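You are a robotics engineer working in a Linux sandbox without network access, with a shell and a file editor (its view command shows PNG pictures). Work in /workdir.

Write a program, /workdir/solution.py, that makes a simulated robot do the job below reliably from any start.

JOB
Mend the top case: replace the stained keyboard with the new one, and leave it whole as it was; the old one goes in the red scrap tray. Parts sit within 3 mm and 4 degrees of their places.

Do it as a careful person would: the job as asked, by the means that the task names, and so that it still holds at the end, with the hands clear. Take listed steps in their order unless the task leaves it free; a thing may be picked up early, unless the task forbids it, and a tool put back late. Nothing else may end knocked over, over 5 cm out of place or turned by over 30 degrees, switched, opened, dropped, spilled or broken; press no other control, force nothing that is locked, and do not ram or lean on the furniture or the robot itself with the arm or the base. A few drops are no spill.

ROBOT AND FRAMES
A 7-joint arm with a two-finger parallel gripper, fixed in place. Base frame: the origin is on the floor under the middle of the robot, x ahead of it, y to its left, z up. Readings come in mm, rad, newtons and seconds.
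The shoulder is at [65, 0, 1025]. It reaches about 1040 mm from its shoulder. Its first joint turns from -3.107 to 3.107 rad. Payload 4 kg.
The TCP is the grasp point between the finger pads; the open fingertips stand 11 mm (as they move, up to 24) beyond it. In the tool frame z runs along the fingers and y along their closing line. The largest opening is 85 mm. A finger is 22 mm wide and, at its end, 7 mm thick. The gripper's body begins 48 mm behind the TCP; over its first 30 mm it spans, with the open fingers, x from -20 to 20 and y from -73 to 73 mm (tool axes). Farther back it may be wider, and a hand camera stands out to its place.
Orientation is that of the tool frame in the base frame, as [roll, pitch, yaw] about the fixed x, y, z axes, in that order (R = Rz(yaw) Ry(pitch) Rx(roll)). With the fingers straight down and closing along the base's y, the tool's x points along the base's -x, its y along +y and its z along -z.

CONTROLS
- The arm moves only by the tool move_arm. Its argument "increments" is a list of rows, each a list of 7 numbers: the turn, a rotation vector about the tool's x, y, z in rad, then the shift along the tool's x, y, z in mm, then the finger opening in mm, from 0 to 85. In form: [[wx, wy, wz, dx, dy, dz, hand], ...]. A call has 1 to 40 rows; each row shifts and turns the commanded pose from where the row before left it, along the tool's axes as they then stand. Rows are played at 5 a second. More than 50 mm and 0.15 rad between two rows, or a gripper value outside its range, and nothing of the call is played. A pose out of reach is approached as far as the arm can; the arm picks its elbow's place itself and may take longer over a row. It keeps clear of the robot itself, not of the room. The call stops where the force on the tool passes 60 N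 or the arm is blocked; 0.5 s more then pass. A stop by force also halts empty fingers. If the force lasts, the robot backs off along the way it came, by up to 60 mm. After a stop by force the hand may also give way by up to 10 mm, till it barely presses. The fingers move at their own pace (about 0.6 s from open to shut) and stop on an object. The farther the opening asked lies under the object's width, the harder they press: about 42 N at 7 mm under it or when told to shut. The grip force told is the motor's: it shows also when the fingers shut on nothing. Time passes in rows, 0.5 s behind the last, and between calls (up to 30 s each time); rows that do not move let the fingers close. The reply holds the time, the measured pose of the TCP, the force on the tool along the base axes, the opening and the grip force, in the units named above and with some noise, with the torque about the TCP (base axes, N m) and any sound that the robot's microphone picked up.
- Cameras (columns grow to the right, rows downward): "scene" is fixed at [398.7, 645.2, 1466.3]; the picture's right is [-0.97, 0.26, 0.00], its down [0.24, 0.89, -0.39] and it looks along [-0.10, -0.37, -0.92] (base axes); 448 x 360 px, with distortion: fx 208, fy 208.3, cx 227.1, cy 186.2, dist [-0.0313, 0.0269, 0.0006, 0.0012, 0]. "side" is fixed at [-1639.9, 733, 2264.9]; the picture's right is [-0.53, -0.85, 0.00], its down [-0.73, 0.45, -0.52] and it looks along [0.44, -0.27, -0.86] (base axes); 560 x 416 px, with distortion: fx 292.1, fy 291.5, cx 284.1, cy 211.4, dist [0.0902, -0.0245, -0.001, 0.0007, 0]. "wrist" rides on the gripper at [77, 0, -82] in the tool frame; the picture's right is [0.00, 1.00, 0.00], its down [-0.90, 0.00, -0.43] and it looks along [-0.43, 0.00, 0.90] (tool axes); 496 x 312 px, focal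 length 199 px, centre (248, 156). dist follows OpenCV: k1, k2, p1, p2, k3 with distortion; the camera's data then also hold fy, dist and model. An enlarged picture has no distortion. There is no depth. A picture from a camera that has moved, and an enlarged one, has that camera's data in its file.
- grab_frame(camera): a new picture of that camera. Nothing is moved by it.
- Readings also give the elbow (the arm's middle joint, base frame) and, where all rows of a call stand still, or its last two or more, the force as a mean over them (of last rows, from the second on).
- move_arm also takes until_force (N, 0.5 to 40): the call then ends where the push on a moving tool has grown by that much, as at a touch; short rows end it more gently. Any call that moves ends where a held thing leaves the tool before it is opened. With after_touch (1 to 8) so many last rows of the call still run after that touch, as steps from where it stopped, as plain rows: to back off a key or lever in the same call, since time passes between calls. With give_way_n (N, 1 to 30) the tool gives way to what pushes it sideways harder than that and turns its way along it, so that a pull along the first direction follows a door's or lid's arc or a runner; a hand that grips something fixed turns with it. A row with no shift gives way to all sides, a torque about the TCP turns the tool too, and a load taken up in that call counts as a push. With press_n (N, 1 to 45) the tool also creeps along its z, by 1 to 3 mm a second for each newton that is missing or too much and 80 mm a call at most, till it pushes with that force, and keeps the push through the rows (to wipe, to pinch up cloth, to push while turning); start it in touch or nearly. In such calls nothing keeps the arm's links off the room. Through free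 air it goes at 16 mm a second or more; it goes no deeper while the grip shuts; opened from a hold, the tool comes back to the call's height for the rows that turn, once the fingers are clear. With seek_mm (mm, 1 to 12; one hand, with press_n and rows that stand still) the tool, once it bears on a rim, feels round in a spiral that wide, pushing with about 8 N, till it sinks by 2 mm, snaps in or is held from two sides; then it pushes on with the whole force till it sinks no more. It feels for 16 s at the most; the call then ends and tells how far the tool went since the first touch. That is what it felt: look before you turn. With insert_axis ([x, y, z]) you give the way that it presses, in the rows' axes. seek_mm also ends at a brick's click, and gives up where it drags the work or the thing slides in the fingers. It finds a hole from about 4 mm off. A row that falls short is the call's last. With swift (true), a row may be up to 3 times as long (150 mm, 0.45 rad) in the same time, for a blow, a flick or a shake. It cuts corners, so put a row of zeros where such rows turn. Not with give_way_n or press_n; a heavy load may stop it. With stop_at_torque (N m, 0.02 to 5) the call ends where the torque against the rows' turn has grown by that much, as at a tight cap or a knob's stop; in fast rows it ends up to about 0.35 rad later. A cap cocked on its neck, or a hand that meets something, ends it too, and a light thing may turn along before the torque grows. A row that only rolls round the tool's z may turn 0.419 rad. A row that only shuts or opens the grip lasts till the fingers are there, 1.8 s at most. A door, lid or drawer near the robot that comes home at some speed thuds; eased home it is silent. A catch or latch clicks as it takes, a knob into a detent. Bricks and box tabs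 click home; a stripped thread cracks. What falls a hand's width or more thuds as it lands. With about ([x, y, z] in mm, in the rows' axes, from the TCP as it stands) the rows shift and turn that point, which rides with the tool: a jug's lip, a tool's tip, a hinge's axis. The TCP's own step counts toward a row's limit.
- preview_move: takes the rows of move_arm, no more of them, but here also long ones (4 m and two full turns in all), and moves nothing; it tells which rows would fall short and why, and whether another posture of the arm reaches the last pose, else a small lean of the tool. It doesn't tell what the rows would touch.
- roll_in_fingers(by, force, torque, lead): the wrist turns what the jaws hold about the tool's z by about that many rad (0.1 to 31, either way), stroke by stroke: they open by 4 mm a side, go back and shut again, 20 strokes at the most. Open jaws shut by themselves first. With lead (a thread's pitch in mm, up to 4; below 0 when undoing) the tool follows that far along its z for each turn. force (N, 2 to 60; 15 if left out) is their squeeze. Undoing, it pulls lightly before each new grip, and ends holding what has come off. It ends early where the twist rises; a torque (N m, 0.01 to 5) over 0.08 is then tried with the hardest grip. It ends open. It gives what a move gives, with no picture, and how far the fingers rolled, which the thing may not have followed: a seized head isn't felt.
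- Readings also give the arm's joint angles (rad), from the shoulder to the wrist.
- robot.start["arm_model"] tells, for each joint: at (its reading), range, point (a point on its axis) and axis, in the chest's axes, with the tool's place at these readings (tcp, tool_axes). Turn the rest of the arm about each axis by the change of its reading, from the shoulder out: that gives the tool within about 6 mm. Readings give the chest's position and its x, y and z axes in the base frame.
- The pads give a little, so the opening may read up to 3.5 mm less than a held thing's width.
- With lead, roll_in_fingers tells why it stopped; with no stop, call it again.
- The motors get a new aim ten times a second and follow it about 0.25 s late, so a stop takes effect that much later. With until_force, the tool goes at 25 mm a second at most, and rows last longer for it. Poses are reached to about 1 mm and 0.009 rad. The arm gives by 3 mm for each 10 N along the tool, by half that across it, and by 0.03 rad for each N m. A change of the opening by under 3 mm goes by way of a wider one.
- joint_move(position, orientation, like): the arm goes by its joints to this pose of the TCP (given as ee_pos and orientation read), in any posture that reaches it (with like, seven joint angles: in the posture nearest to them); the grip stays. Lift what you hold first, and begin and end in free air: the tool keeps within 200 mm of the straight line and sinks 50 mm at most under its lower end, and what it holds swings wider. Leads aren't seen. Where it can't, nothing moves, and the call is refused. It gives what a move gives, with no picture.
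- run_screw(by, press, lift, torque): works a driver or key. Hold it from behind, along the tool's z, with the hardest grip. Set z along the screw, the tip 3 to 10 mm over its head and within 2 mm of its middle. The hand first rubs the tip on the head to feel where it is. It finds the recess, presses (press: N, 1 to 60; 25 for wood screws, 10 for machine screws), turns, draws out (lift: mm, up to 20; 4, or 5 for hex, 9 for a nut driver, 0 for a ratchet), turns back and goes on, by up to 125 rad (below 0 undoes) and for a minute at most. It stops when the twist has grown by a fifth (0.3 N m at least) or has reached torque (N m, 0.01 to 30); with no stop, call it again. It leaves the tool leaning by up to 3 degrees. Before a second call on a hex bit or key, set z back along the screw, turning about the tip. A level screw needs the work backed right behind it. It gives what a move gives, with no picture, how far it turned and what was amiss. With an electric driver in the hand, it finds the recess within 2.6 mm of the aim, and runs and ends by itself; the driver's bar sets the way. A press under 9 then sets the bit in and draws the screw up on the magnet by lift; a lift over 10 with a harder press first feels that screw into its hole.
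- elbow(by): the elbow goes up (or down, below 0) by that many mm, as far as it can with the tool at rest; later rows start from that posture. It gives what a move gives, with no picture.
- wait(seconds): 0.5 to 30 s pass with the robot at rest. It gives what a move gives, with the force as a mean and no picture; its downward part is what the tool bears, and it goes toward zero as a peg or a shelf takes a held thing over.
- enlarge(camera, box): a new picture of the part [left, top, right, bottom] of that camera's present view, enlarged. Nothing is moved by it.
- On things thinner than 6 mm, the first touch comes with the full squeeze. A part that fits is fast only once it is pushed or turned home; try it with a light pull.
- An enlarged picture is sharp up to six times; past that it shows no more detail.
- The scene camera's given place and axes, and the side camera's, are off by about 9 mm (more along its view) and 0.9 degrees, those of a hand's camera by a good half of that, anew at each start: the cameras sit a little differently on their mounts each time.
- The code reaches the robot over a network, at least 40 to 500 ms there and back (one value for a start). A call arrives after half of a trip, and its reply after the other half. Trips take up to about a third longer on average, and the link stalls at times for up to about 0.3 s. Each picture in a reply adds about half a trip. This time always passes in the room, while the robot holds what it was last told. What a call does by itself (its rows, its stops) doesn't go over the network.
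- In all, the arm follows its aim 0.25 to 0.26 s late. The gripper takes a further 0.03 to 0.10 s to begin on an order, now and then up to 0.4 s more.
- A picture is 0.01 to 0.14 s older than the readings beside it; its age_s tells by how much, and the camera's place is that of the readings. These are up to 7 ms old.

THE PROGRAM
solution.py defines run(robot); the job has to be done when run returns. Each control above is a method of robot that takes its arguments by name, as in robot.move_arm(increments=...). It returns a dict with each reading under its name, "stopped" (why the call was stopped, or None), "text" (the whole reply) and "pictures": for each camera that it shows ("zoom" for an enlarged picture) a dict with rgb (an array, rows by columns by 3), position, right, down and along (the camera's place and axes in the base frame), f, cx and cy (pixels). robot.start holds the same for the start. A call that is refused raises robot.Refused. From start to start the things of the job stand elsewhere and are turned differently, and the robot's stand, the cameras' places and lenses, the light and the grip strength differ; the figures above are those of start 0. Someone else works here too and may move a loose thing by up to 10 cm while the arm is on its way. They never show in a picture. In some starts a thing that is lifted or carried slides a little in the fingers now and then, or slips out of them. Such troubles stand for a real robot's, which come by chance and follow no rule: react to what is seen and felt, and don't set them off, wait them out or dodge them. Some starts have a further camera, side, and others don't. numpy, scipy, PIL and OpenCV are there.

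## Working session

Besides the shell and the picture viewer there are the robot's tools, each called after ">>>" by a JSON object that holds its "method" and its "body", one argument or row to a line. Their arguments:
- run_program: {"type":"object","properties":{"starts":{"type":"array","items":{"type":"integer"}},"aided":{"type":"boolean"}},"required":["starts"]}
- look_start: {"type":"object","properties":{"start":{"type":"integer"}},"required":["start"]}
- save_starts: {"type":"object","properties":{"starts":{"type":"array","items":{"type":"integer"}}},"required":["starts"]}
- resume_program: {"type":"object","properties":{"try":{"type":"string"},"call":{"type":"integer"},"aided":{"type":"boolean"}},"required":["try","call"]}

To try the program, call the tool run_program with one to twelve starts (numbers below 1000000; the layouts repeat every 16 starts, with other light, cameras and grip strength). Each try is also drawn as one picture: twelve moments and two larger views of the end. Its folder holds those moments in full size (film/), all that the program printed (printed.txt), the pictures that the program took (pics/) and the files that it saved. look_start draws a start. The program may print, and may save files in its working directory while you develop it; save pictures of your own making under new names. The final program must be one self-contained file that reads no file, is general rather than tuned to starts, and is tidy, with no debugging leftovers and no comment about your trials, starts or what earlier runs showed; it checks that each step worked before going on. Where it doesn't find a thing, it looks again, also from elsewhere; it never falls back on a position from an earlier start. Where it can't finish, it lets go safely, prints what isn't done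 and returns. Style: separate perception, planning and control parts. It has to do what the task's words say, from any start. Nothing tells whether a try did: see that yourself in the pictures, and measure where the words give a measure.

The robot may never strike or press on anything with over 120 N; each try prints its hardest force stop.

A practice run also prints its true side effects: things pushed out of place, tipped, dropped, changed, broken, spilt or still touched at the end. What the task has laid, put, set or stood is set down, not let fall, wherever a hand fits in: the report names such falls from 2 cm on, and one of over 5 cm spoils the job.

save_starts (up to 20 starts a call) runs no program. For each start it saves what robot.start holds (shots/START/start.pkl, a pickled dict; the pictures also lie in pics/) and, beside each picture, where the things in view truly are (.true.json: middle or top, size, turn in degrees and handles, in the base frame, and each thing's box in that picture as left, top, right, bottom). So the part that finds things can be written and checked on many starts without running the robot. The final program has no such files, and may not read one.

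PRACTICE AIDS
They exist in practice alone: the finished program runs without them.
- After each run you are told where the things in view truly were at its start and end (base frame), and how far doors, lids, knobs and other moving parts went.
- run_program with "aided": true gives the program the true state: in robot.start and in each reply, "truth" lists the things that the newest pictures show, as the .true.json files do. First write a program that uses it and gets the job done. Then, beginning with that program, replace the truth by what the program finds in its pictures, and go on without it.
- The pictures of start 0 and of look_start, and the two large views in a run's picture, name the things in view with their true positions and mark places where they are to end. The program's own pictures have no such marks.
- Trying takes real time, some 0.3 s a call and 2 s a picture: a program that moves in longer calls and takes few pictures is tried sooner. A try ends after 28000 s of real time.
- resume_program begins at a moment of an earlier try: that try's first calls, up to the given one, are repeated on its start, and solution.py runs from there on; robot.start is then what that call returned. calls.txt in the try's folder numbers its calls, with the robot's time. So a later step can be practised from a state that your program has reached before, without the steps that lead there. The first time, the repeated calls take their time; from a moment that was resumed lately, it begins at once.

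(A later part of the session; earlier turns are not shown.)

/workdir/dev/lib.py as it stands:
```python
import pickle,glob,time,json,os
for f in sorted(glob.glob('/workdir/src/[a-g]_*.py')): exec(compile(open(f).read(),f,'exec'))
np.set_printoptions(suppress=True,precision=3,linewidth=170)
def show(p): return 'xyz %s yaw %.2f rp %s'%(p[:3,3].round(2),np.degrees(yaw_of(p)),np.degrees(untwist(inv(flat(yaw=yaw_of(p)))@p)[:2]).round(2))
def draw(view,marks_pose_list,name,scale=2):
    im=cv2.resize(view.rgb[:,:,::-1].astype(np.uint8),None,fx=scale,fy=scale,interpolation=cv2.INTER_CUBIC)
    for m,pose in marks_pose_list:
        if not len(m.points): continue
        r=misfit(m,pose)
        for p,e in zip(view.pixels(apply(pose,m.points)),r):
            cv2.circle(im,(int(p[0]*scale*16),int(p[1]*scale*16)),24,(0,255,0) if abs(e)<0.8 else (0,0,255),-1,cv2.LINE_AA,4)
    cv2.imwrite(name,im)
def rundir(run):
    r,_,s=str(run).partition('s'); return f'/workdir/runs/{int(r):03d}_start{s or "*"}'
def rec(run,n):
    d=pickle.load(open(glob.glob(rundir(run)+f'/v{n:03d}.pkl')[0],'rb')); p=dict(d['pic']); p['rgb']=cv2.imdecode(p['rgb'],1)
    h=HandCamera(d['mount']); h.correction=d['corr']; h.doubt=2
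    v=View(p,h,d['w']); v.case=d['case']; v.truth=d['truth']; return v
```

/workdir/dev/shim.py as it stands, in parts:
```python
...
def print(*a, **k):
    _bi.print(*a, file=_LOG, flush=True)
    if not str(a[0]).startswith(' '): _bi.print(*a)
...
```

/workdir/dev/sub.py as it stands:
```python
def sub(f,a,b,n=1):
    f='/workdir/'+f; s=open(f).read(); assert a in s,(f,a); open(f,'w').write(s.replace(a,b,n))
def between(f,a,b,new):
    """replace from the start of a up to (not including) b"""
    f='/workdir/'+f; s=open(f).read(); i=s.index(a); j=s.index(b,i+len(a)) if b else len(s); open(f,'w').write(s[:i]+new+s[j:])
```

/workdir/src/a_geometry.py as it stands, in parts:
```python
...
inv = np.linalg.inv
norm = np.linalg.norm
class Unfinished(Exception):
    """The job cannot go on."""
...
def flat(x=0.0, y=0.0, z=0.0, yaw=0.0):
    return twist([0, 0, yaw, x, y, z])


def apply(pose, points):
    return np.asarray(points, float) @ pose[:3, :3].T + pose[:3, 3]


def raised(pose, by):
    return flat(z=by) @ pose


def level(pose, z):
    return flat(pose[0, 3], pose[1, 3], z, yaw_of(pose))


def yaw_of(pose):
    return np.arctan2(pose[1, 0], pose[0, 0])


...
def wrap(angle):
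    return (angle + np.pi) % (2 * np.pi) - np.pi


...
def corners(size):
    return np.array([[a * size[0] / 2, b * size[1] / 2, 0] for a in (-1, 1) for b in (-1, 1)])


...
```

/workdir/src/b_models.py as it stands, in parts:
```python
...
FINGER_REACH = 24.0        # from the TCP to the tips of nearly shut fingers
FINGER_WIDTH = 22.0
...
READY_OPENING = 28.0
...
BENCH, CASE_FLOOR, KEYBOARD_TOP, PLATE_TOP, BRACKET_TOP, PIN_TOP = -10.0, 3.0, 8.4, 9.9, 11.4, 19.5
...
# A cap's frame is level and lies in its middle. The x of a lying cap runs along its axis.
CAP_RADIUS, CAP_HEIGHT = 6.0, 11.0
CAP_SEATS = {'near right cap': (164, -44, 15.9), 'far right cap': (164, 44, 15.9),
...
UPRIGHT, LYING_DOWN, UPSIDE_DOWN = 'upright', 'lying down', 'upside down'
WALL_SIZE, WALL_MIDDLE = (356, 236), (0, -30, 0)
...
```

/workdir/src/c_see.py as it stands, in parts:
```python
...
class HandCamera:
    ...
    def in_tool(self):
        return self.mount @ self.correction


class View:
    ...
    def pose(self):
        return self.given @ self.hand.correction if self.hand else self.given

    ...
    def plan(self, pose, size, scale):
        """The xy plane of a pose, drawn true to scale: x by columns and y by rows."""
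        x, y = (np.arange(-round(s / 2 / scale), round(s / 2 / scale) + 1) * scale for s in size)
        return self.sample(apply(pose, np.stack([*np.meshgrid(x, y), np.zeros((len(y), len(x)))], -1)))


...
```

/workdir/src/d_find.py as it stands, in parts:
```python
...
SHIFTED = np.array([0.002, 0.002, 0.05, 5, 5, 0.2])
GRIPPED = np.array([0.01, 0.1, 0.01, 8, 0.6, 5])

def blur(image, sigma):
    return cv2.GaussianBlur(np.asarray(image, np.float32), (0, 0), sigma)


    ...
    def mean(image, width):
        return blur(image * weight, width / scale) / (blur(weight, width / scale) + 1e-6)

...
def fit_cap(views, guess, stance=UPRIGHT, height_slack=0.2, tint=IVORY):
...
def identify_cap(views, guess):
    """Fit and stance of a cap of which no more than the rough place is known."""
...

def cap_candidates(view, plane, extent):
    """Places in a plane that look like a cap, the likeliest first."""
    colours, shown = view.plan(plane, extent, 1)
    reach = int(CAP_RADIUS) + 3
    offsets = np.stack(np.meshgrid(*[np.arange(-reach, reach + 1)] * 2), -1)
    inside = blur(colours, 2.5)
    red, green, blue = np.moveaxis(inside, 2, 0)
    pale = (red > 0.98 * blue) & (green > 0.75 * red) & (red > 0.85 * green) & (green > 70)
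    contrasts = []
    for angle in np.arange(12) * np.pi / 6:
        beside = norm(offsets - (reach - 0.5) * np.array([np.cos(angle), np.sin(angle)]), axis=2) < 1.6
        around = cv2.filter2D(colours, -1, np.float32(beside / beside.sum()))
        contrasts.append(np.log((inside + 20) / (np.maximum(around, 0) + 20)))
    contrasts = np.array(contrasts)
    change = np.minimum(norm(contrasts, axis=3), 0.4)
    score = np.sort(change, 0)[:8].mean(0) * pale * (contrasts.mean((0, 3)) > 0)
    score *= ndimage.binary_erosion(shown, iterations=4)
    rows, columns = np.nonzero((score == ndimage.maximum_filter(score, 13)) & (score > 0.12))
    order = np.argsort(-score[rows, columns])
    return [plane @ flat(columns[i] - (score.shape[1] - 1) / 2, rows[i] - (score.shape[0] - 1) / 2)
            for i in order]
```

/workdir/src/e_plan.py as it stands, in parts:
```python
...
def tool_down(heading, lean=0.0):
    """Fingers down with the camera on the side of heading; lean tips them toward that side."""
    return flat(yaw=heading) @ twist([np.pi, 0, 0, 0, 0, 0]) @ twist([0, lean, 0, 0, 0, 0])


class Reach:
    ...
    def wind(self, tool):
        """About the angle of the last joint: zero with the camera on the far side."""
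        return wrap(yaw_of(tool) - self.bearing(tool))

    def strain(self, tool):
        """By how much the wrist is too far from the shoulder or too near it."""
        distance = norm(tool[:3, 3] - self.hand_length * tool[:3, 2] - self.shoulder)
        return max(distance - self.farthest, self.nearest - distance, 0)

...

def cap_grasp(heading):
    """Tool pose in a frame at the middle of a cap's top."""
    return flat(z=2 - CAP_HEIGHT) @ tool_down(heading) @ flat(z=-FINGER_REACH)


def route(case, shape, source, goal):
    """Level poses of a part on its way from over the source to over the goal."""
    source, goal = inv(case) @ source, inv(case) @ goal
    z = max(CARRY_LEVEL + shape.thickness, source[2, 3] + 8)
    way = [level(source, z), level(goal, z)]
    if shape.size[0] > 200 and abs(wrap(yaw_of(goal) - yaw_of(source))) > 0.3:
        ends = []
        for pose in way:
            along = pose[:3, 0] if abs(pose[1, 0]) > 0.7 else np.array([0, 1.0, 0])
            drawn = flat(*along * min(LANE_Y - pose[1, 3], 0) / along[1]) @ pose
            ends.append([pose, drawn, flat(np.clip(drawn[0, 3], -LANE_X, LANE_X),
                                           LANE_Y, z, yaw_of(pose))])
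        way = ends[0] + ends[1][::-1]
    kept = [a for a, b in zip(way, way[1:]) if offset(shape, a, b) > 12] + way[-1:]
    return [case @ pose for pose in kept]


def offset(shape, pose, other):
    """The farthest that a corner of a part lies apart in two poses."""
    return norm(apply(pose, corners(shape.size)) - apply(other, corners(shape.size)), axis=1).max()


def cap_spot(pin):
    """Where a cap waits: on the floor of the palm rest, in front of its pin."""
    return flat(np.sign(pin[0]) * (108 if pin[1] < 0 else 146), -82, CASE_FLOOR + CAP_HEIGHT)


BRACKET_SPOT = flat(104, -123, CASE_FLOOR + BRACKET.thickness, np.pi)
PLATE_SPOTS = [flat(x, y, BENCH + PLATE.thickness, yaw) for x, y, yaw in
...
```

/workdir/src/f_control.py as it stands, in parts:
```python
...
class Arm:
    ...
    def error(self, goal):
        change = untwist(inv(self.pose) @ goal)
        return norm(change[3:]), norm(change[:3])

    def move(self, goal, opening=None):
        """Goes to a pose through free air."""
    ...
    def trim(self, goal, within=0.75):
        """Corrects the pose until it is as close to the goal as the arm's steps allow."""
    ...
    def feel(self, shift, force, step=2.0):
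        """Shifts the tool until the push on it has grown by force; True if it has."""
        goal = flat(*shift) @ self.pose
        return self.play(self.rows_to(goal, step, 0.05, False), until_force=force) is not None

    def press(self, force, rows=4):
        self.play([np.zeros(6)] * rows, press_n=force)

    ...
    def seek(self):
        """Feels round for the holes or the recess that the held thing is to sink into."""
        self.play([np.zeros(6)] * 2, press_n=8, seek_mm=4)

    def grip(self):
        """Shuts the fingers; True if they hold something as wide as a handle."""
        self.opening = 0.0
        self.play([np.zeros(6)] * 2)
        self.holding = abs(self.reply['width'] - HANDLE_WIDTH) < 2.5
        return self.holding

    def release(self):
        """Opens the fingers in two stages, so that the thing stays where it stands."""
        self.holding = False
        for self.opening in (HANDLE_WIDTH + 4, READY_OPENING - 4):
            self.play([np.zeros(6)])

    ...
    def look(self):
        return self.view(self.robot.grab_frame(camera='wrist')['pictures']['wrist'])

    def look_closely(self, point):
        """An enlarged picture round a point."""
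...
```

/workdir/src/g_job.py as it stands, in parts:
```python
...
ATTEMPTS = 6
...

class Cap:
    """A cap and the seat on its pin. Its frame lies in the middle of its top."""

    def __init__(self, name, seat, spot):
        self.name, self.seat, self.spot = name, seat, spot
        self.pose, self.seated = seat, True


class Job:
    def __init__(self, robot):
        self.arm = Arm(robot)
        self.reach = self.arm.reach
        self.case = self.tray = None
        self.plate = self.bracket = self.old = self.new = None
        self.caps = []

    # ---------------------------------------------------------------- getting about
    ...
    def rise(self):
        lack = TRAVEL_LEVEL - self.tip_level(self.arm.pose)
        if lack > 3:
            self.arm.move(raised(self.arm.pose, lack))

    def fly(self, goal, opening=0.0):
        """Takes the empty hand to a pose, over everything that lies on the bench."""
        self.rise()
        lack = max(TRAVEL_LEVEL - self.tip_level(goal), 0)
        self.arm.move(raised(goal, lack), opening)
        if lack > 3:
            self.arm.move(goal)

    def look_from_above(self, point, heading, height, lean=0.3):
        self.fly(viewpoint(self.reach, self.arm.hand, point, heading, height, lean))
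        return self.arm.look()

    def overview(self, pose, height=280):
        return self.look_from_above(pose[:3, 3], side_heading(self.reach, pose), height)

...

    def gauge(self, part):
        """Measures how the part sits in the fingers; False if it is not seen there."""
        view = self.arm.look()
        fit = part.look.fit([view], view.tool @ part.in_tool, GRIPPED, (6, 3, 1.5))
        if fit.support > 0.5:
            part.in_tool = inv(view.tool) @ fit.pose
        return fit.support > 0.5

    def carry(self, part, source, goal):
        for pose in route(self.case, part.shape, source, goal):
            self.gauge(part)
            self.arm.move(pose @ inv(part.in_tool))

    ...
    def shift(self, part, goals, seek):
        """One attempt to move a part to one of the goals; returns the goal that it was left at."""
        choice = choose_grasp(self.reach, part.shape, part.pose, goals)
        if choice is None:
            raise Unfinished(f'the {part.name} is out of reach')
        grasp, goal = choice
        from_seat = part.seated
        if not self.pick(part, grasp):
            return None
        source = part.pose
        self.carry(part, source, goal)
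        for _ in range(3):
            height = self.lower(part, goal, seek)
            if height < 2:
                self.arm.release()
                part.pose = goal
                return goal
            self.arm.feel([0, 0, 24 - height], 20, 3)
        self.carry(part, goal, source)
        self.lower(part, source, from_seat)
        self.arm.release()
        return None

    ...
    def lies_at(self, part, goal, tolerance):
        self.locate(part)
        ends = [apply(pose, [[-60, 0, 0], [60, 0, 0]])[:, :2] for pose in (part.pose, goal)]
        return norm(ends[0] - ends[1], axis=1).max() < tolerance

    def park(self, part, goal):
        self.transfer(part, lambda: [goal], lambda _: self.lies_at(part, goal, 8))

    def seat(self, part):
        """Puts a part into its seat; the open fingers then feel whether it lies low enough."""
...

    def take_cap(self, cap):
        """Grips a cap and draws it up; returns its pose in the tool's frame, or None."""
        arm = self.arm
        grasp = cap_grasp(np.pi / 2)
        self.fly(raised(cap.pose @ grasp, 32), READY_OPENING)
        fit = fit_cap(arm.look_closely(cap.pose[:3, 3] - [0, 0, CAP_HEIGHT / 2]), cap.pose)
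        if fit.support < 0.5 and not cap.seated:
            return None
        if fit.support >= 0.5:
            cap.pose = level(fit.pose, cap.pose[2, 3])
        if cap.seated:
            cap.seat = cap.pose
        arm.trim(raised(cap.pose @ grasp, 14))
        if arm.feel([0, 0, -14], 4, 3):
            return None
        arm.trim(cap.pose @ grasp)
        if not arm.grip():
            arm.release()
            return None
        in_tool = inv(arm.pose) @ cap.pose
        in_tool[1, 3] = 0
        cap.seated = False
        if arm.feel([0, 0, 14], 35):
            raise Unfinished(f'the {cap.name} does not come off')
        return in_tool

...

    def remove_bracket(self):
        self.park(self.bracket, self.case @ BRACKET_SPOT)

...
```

View /tmp/m.png

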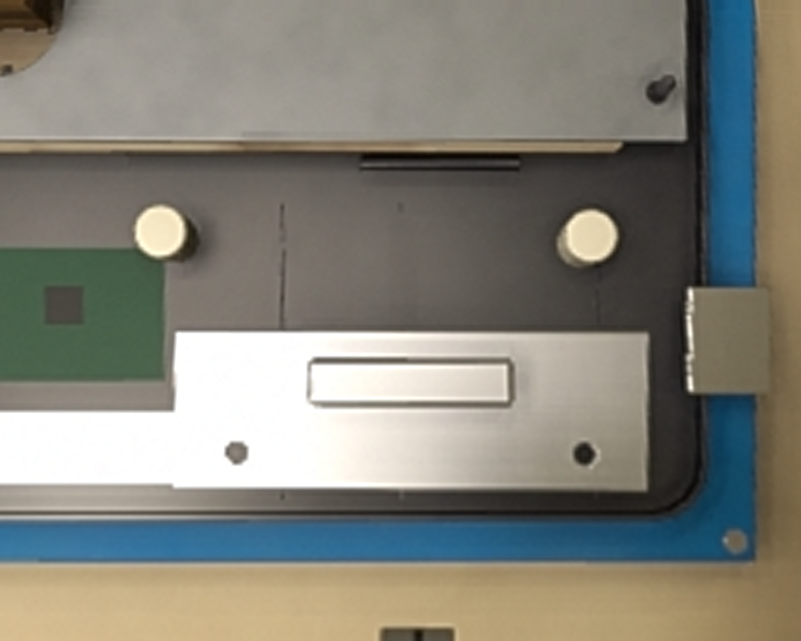

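```bash
cd /workdir && cat > /tmp/e.py <<'EOF'
exec(open('/workdir/dev/sub.py').read())
sub('src/b_models.py',"CAP_RADIUS, CAP_HEIGHT = 6.0, 11.0","CAP_RADIUS, CAP_HEIGHT = 6.1, 11.0")
between('src/d_find.py',"def cap_candidates(",None,'''def cap_candidates(view, plane, extent):
    """Scores from 0 to 1 and places of pale, cap-sized spots in a plane, the best first."""
    colours, shown = view.plan(plane, extent, 1)
    colours = np.log(np.maximum(colours, 0) + 20)
    inside, around = blur(colours, 2.0), blur(colours, 0.8)
    contrasts = np.array([inside - ndimage.shift(around, (8.5 * np.sin(a), 8.5 * np.cos(a), 0),
                                                 order=1, mode='nearest')
                          for a in np.arange(12) * np.pi / 6])
    warmth = contrasts[..., 1] - contrasts[..., 2]
    change = np.tanh(np.hypot(contrasts.mean(3), 3 * warmth) / 0.5)
    roughness = np.sqrt(np.maximum(blur(colours ** 2, 1.5) - blur(colours, 1.5) ** 2, 0)).mean(2)
    red, green, blue = np.moveaxis(inside, 2, 0)
    ivory = (red > blue + 0.02) & (np.abs(red - green - 0.05) < 0.15) & (green > np.log(90))
    score = blur(np.sort(change, 0)[:6].mean(0) * np.exp(-3 * roughness), 1)
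    score *= ivory * ndimage.binary_erosion(shown, iterations=4)
    rows, columns = np.nonzero((score == ndimage.maximum_filter(score, 13)) & (score > 0.12))
    found = [(score[row, column], plane @ flat(column - score.shape[1] // 2, row - score.shape[0] // 2))
             for row, column in zip(rows, columns)]
    return sorted(found, key=lambda spot: -spot[0])


def shows_cap(view, pose):
    return any(score > 0.35 and norm(spot[:2, 3] - pose[:2, 3]) < 4
               for score, spot in cap_candidates(view, raised(pose, CAP_HEIGHT / 2), (36, 36)))
''')
between('src/e_plan.py',"def cap_grasp(","def route(",'''def cap_grasp(heading, lean=0.0, gap=2.0):
    """Tool pose in a cap's frame, with the fingertips that far above its foot."""
    clearance = gap + FINGER_WIDTH / 2 * abs(np.sin(lean))
    return flat(z=clearance - CAP_HEIGHT / 2) @ tool_down(heading, lean) @ flat(z=-FINGER_REACH)


def cap_heading(case, cap, stance, neighbours):
    """The heading, in a cap's frame, that leaves the open fingers most room."""
    if stance == LYING_DOWN:
        headings = [0, np.pi]
    else:
        headings = yaw_of(inv(cap) @ case) + np.pi / 2 + np.radians([0, 30, -30, 60, -60, 90, -90])
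    fingers = corners((FINGER_WIDTH, READY_OPENING + 14))

    def room(heading):
        place = cap @ flat(yaw=heading)
        to_wall = np.divide(WALL_SIZE, 2) - np.abs(apply(inv(case) @ place, fingers) - WALL_MIDDLE)[:, :2]
        to_caps = [(np.abs(apply(inv(place), other[:3, 3])) - fingers.max(0))[:2].max() - CAP_RADIUS
                   for other in neighbours]
        return min([2, *to_caps]) + 0.2 * min(to_wall.min(), 0)

    return max(headings, key=lambda heading: (round(room(heading), 1), np.sin(yaw_of(inv(case) @ cap) + heading)))


''')
sub('src/e_plan.py',"-82, CASE_FLOOR + CAP_HEIGHT)","-82, CASE_FLOOR + CAP_HEIGHT / 2)")
sub('src/e_plan.py',"BRACKET_SPOT = ","""RIGHTING_SPOT = flat(-72, -88, CASE_FLOOR + CAP_HEIGHT / 2)
RIGHTING_LEANS = -0.35, 0.85     # a cap that is turned by this much tips on to its next side
CAP_SEARCH_SPOTS = [flat(x, y, CASE_FLOOR) for x, y in
                    [(-100, -90), (100, -90), (120, 30), (-120, 30), (0, -200),
                     (260, -120), (260, 60), (-260, 60), (-260, -120), (0, 130)]]
BRACKET_SPOT = """)
between('src/g_job.py',"class Cap:","class Job:",'''class Cap:
    """A cap, the seat on its pin and the spot where it waits."""

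    def __init__(self, name, seat, spot):
        self.name, self.seat, self.spot = name, seat, spot
        self.pose, self.stance, self.seated = seat, UPRIGHT, True
        self.in_tool = None


''')
between('src/g_job.py',"    def gauge(self, part):","    def carry(",'''    def gauge(self, part):
        """Measures how the part sits in the fingers; False if it is not seen there."""
        view = self.arm.look()
        firm, loose = (part.look.fit([view], view.tool @ part.in_tool, slack, (6, 3, 1.5))
                       for slack in (GRIPPED, SLID))
        has_slid = loose.support > firm.support and offset(part.shape, firm.pose, loose.pose) > 3
        fit = loose if has_slid else firm
        if fit.support > 0.5:
            part.in_tool = inv(view.tool) @ fit.pose
        return fit.support > 0.5

''')
sub('src/d_find.py',"GRIPPED = np.array([0.01, 0.1, 0.01, 8, 0.6, 5])","GRIPPED = np.array([0.003, 0.003, 0.003, 8, 0.6, 0.1])\nSLID = np.array([0.01, 0.1, 0.01, 8, 0.6, 5])")
sub('src/g_job.py',"            if height < 2:\n","            if height < (2 if seek else 3):\n")
between('src/g_job.py',"    def take_cap(self, cap):","    def remove_bracket(",'''    def neighbours(self, cap):
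        return [other.pose for other in self.caps if other is not cap]

    def examine(self, cap, guess):
        """Looks closely from two sides; if a cap is there, it is taken to be this one."""
        views = []
        for side in (0, 1):
            if side:
                self.fly(raised(self.case @ level(inv(self.case) @ guess, 60) @ flat(yaw=np.pi / 2)
                                @ flat(z=0), 0) if False else
                         flat(*guess[:3, 3], yaw_of(self.case)) @ flat(z=45) @ cap_grasp(np.pi / 2),
                         READY_OPENING)
            views.append(self.arm.look_closely(guess[:3, 3]))
            fit, stance = identify_cap(views, guess)
            if fit.support < 0.55:
                return False
            guess = fit.pose
        cap.pose, cap.stance = guess, stance
        return True

    def find_cap(self, cap):
        """Looks for a cap where it was last known to be, then all over the case and round it."""
        spots = sorted((self.case @ spot for spot in CAP_SEARCH_SPOTS),
                       key=lambda spot: norm(spot[:2, 3] - cap.pose[:2, 3]))
        excluded = self.neighbours(cap)
        for spot in [cap.pose, *spots]:
            middle = flat(*spot[:2, 3], self.case[2, 3] + PLATE_TOP, yaw_of(self.case))
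            view = self.look_from_above(middle[:3, 3], yaw_of(self.case) + np.pi / 2, 170)
            post = self.arm.pose
            found = [guess for _, guess in cap_candidates(view, raised(middle, 4), (300, 200))
                     if all(norm(guess[:2, 3] - other[:2, 3]) > 9 for other in excluded)]
            for guess in found[:5]:
                if self.arm.error(post)[0] > 5:
                    self.fly(post)
                if self.examine(cap, raised(guess, -4)):
                    return
        raise Unfinished(f'the {cap.name} was not found')

    def take_cap(self, cap, heading=None, lean=0.0):
        """Grips a cap and draws it up; False if it is not there any more."""
        arm = self.arm
        if heading is None:
            heading = np.pi / 2 if cap.seated else cap_heading(self.case, cap.pose, cap.stance, self.neighbours(cap))
        grasp = cap_grasp(heading, lean, 2 if cap.stance == UPRIGHT and not lean else 0.6)
        self.fly(raised(cap.pose @ grasp, 32), READY_OPENING)
        fit = fit_cap([arm.look_closely(cap.pose[:3, 3])], cap.pose, cap.stance)
        if fit.support >= (0.7 if cap.seated else 0.4):
            cap.pose = level(fit.pose, cap.pose[2, 3])
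        elif not cap.seated:
            return False
        if cap.seated:
            cap.seat = cap.pose
        arm.trim(raised(cap.pose @ grasp, 14))
        if not arm.feel([0, 0, -14], 4, 3):
            arm.trim(cap.pose @ grasp)
        elif arm.pose[2, 3] > (cap.pose @ grasp)[2, 3] + 6:
            return False
        if not arm.grip():
            arm.release()
            return False
        cap.in_tool, cap.seated = inv(arm.pose) @ cap.pose, False
        cap.in_tool[1, 3] = 0
        if arm.feel([0, 0, 14], 35):
            raise Unfinished(f'the {cap.name} does not come off')
        return True

    def bring_cap(self, cap, goal):
        """Takes a cap and lowers it at the goal until it touches; False if that fails."""
        arm = self.arm
        z = self.case[2, 3] + PIN_TOP + CAP_HEIGHT / 2 + 7
        if not self.take_cap(cap):
            return False
        headings = (0, np.pi) if cap.stance == LYING_DOWN else (-yaw_of(cap.in_tool[:3, :3].T) + np.pi / 2,)
        goal = min((goal @ flat(yaw=heading) for heading in headings),
                   key=lambda pose: abs(self.reach.wind(pose @ inv(cap.in_tool))))
        arm.move(level(cap.pose, z) @ inv(cap.in_tool))
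        arm.move(level(goal, z) @ inv(cap.in_tool))
        arm.trim(raised(goal, 12) @ inv(cap.in_tool))
        arm.feel([0, 0, -17], 3, 1.5)
        cap.pose = goal
        return True

    def tip_cap_over(self, cap):
        """Turns a fallen cap by a quarter turn, always the same way round."""
        arm = self.arm
        way = min((yaw_of(self.case), yaw_of(self.case) + np.pi),
                  key=lambda way: self.reach.strain(level(cap.pose, cap.pose[2, 3])
                                                    @ cap_grasp(way - yaw_of(cap.pose), RIGHTING_LEANS[1])))
        heading = wrap(way - yaw_of(cap.pose))
        if cap.stance == LYING_DOWN:
            heading = np.pi * round(heading / np.pi)
        if self.take_cap(cap, heading, RIGHTING_LEANS[0]):
            turned = cap.pose @ cap_grasp(heading, RIGHTING_LEANS[1], 0)
            arm.move(raised(turned, 14))
            arm.feel([0, 0, -18], 3, 1.5)

    def lose_cap(self, cap):
        print(f'The {cap.name} has slipped out of the fingers.')
        cap.pose = self.arm.pose @ cap.in_tool

    def park_cap(self, cap):
        """Stands a cap upright on its spot, however it lies now, and sees that it is there."""
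        righting = self.case @ RIGHTING_SPOT
        for _ in range(2 * ATTEMPTS):
            try:
                if cap.stance == UPRIGHT:
                    self.bring_cap(cap, cap.spot)
                elif (norm(cap.pose[:2, 3] - righting[:2, 3]) > 20
                      or cap.stance == LYING_DOWN and abs(cap.pose[:3, 0] @ righting[:3, 0]) < 0.85):
                    self.bring_cap(cap, righting)
                else:
                    self.tip_cap_over(cap)
            except Slipped:
                self.lose_cap(cap)
            self.arm.release()
            if cap.seated:
                continue
            if not self.is_parked(cap):
                self.find_cap(cap)
            if cap.stance == UPRIGHT and norm(cap.pose[:2, 3] - cap.spot[:2, 3]) < 6:
                return
        raise Unfinished(f'the {cap.name} could not be stood on its spot')

    def is_parked(self, cap):
        """Checks from just above that a cap stands upright on its spot."""
        if cap.stance != UPRIGHT or norm(cap.pose[:2, 3] - cap.spot[:2, 3]) > 6:
            return False
        self.rise()
        fit = fit_cap([self.arm.look_closely(cap.pose[:3, 3])], cap.pose)
        if fit.support > 0.65:
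            cap.pose = level(fit.pose, cap.pose[2, 3])
        return fit.support > 0.65

    def press_cap_home(self, cap):
        """One attempt; the snap tells that the cap has caught on its pin."""
        arm = self.arm
        arm.sounds = ''
        if not self.bring_cap(cap, cap.seat):
            return False
        for _ in range(3):
            if (arm.pose @ cap.in_tool)[2, 3] > cap.seat[2, 3] + 4:
                arm.seek()
            if (arm.pose @ cap.in_tool)[2, 3] < cap.seat[2, 3] + 6:
                arm.press(20, 8)
                arm.press(3)
            if 'snap' in arm.sounds:
                return True
            arm.feel([0, 0, 12], 35)
            arm.trim(raised(cap.pose, 12) @ inv(cap.in_tool))
            arm.feel([0, 0, -17], 3, 1.5)
        arm.feel([0, 0, 16], 35)
        self.set_cap_down(cap, cap.spot)
        return False

    def refit_cap(self, cap):
        for _ in range(ATTEMPTS):
            try:
                cap.seated = self.press_cap_home(cap)
            except Slipped:
                self.lose_cap(cap)
            self.arm.release()
            if cap.seated:
                return
            self.find_cap(cap)
            self.park_cap(cap)
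        raise Unfinished(f'the {cap.name} did not snap home')

    def tidy(self):
        """Puts back what has left its waiting place on the palm rest, so that it is in no way."""
        waiting = [cap for cap in self.caps if not cap.seated]
        if not waiting:
            return
        view = self.overview(self.case @ flat(0, -95, CASE_FLOOR), 230)
        for cap in [cap for cap in waiting if not shows_cap(view, cap.pose)]:
            self.find_cap(cap)
            if cap.stance != UPRIGHT or norm(cap.pose[:2, 3] - cap.spot[:2, 3]) > 6:
                self.park_cap(cap)
        spot = self.case @ BRACKET_SPOT
        if not self.bracket.seated and self.bracket.look.fit([view], spot, SHIFTED, (5, 2.5, 1.5)).support < 0.6:
            if not self.lies_at(self.bracket, spot, 8):
                self.park(self.bracket, spot)

    # ---------------------------------------------------------------- the steps

    def remove_caps(self):
        for cap in self.caps:
            self.tidy()
            self.park_cap(cap)

''')
EOF
python3 /tmp/e.py; cat > /tmp/t.py <<'EOF'
exec(open('/workdir/dev/lib.py').read())
for run,n in (('15s5',27),('15s5',53),('15s5',59),('15s5',65),('15s3',37),('15s2',27),('15s0',27),('15s1',27),('15s4',27),('15s0',59),('15s1',72),('15s2',71)):
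    v=rec(run,n); t=time.time()
    c=cap_candidates(v,v.case@flat(0,-60,14),(420,300))
    tr=[np.array(t['centre']) for t in v.truth if 'cap' in t['name']]
    print(run,n,len(tr),'%.1fs'%(time.time()-t),*[(('*' if any(norm(x[:2]-p[:2,3])<6 for x in tr) else '')+'%d,%d:%.2f'%(*(inv(v.case)@p)[:2,3],s)) for s,p in c][:9])
EOF
python3 /tmp/t.py
```

```text
15s5 27 4 0.5s *146,-80:0.83 *42,-79:0.79 -18,-102:0.75 *-107,-80:0.66 19,-97:0.61 -28,-85:0.44 41,-118:0.44 186,-155:0.43 -98,-82:0.42
15s5 53 4 0.5s *42,-79:0.83 *146,-80:0.81 *-147,-82:0.63 181,-153:0.52 *-107,-81:0.48 -34,-79:0.44 184,68:0.39 -182,-149:0.39 184,52:0.39
15s5 59 4 0.5s *43,-79:0.84 *146,-80:0.79 *-146,-82:0.63 181,-152:0.55 *-107,-81:0.49 -34,-79:0.45 -181,-152:0.41 -137,-77:0.40 183,-77:0.40
15s5 65 2 0.5s *-146,-82:0.83 *-107,-80:0.80 -184,-151:0.40 -191,61:0.36 -96,-152:0.35 -119,-96:0.35 1,-152:0.35 -191,-135:0.35 -34,-152:0.35
15s3 37 4 0.5s *144,-82:0.84 *109,-83:0.82 -18,-101:0.77 *-107,-82:0.63 -28,-85:0.47 185,-159:0.46 -10,-85:0.44 9,-35:0.42 -8,-34:0.41
15s2 27 4 0.5s *146,-81:0.84 *108,-81:0.81 -17,-103:0.77 *-106,-81:0.54 -27,-85:0.47 186,-159:0.45 -9,-85:0.44 12,-36:0.43 -7,-35:0.42
15s0 27 4 0.5s *145,-82:0.83 *108,-81:0.82 -17,-102:0.77 186,-157:0.48 -97,-83:0.47 -27,-85:0.46 *-105,-82:0.45 12,-36:0.43 -9,-85:0.43
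15s1 27 4 0.5s *145,-82:0.83 *108,-81:0.81 -17,-102:0.71 12,-36:0.44 -9,-84:0.40 -27,-83:0.39 -6,-35:0.39 187,-154:0.35 103,-160:0.32
15s4 27 4 0.7s *146,-82:0.83 *106,-81:0.82 -17,-103:0.75 19,-98:0.59 74,-146:0.45 82,-146:0.45 186,-154:0.45 *-105,-82:0.44 13,-36:0.44
15s0 59 4 0.5s *108,-81:0.83 *145,-82:0.83 -17,-102:0.78 *-106,-82:0.56 185,-159:0.48 -27,-85:0.47 -9,-85:0.43 -97,-83:0.43 90,-161:0.39
15s1 72 4 0.5s *168,45:0.74 *168,-44:0.73 -170,46:0.60 -169,-46:0.55 -34,-79:0.41 183,-149:0.37 184,17:0.35 184,32:0.34 184,80:0.34
15s2 71 4 0.5s *168,-46:0.72 *168,45:0.69 182,-154:0.54 -180,-153:0.49 -34,-80:0.47 184,-82:0.42 184,25:0.41 161,-156:0.40 184,-126:0.40
```

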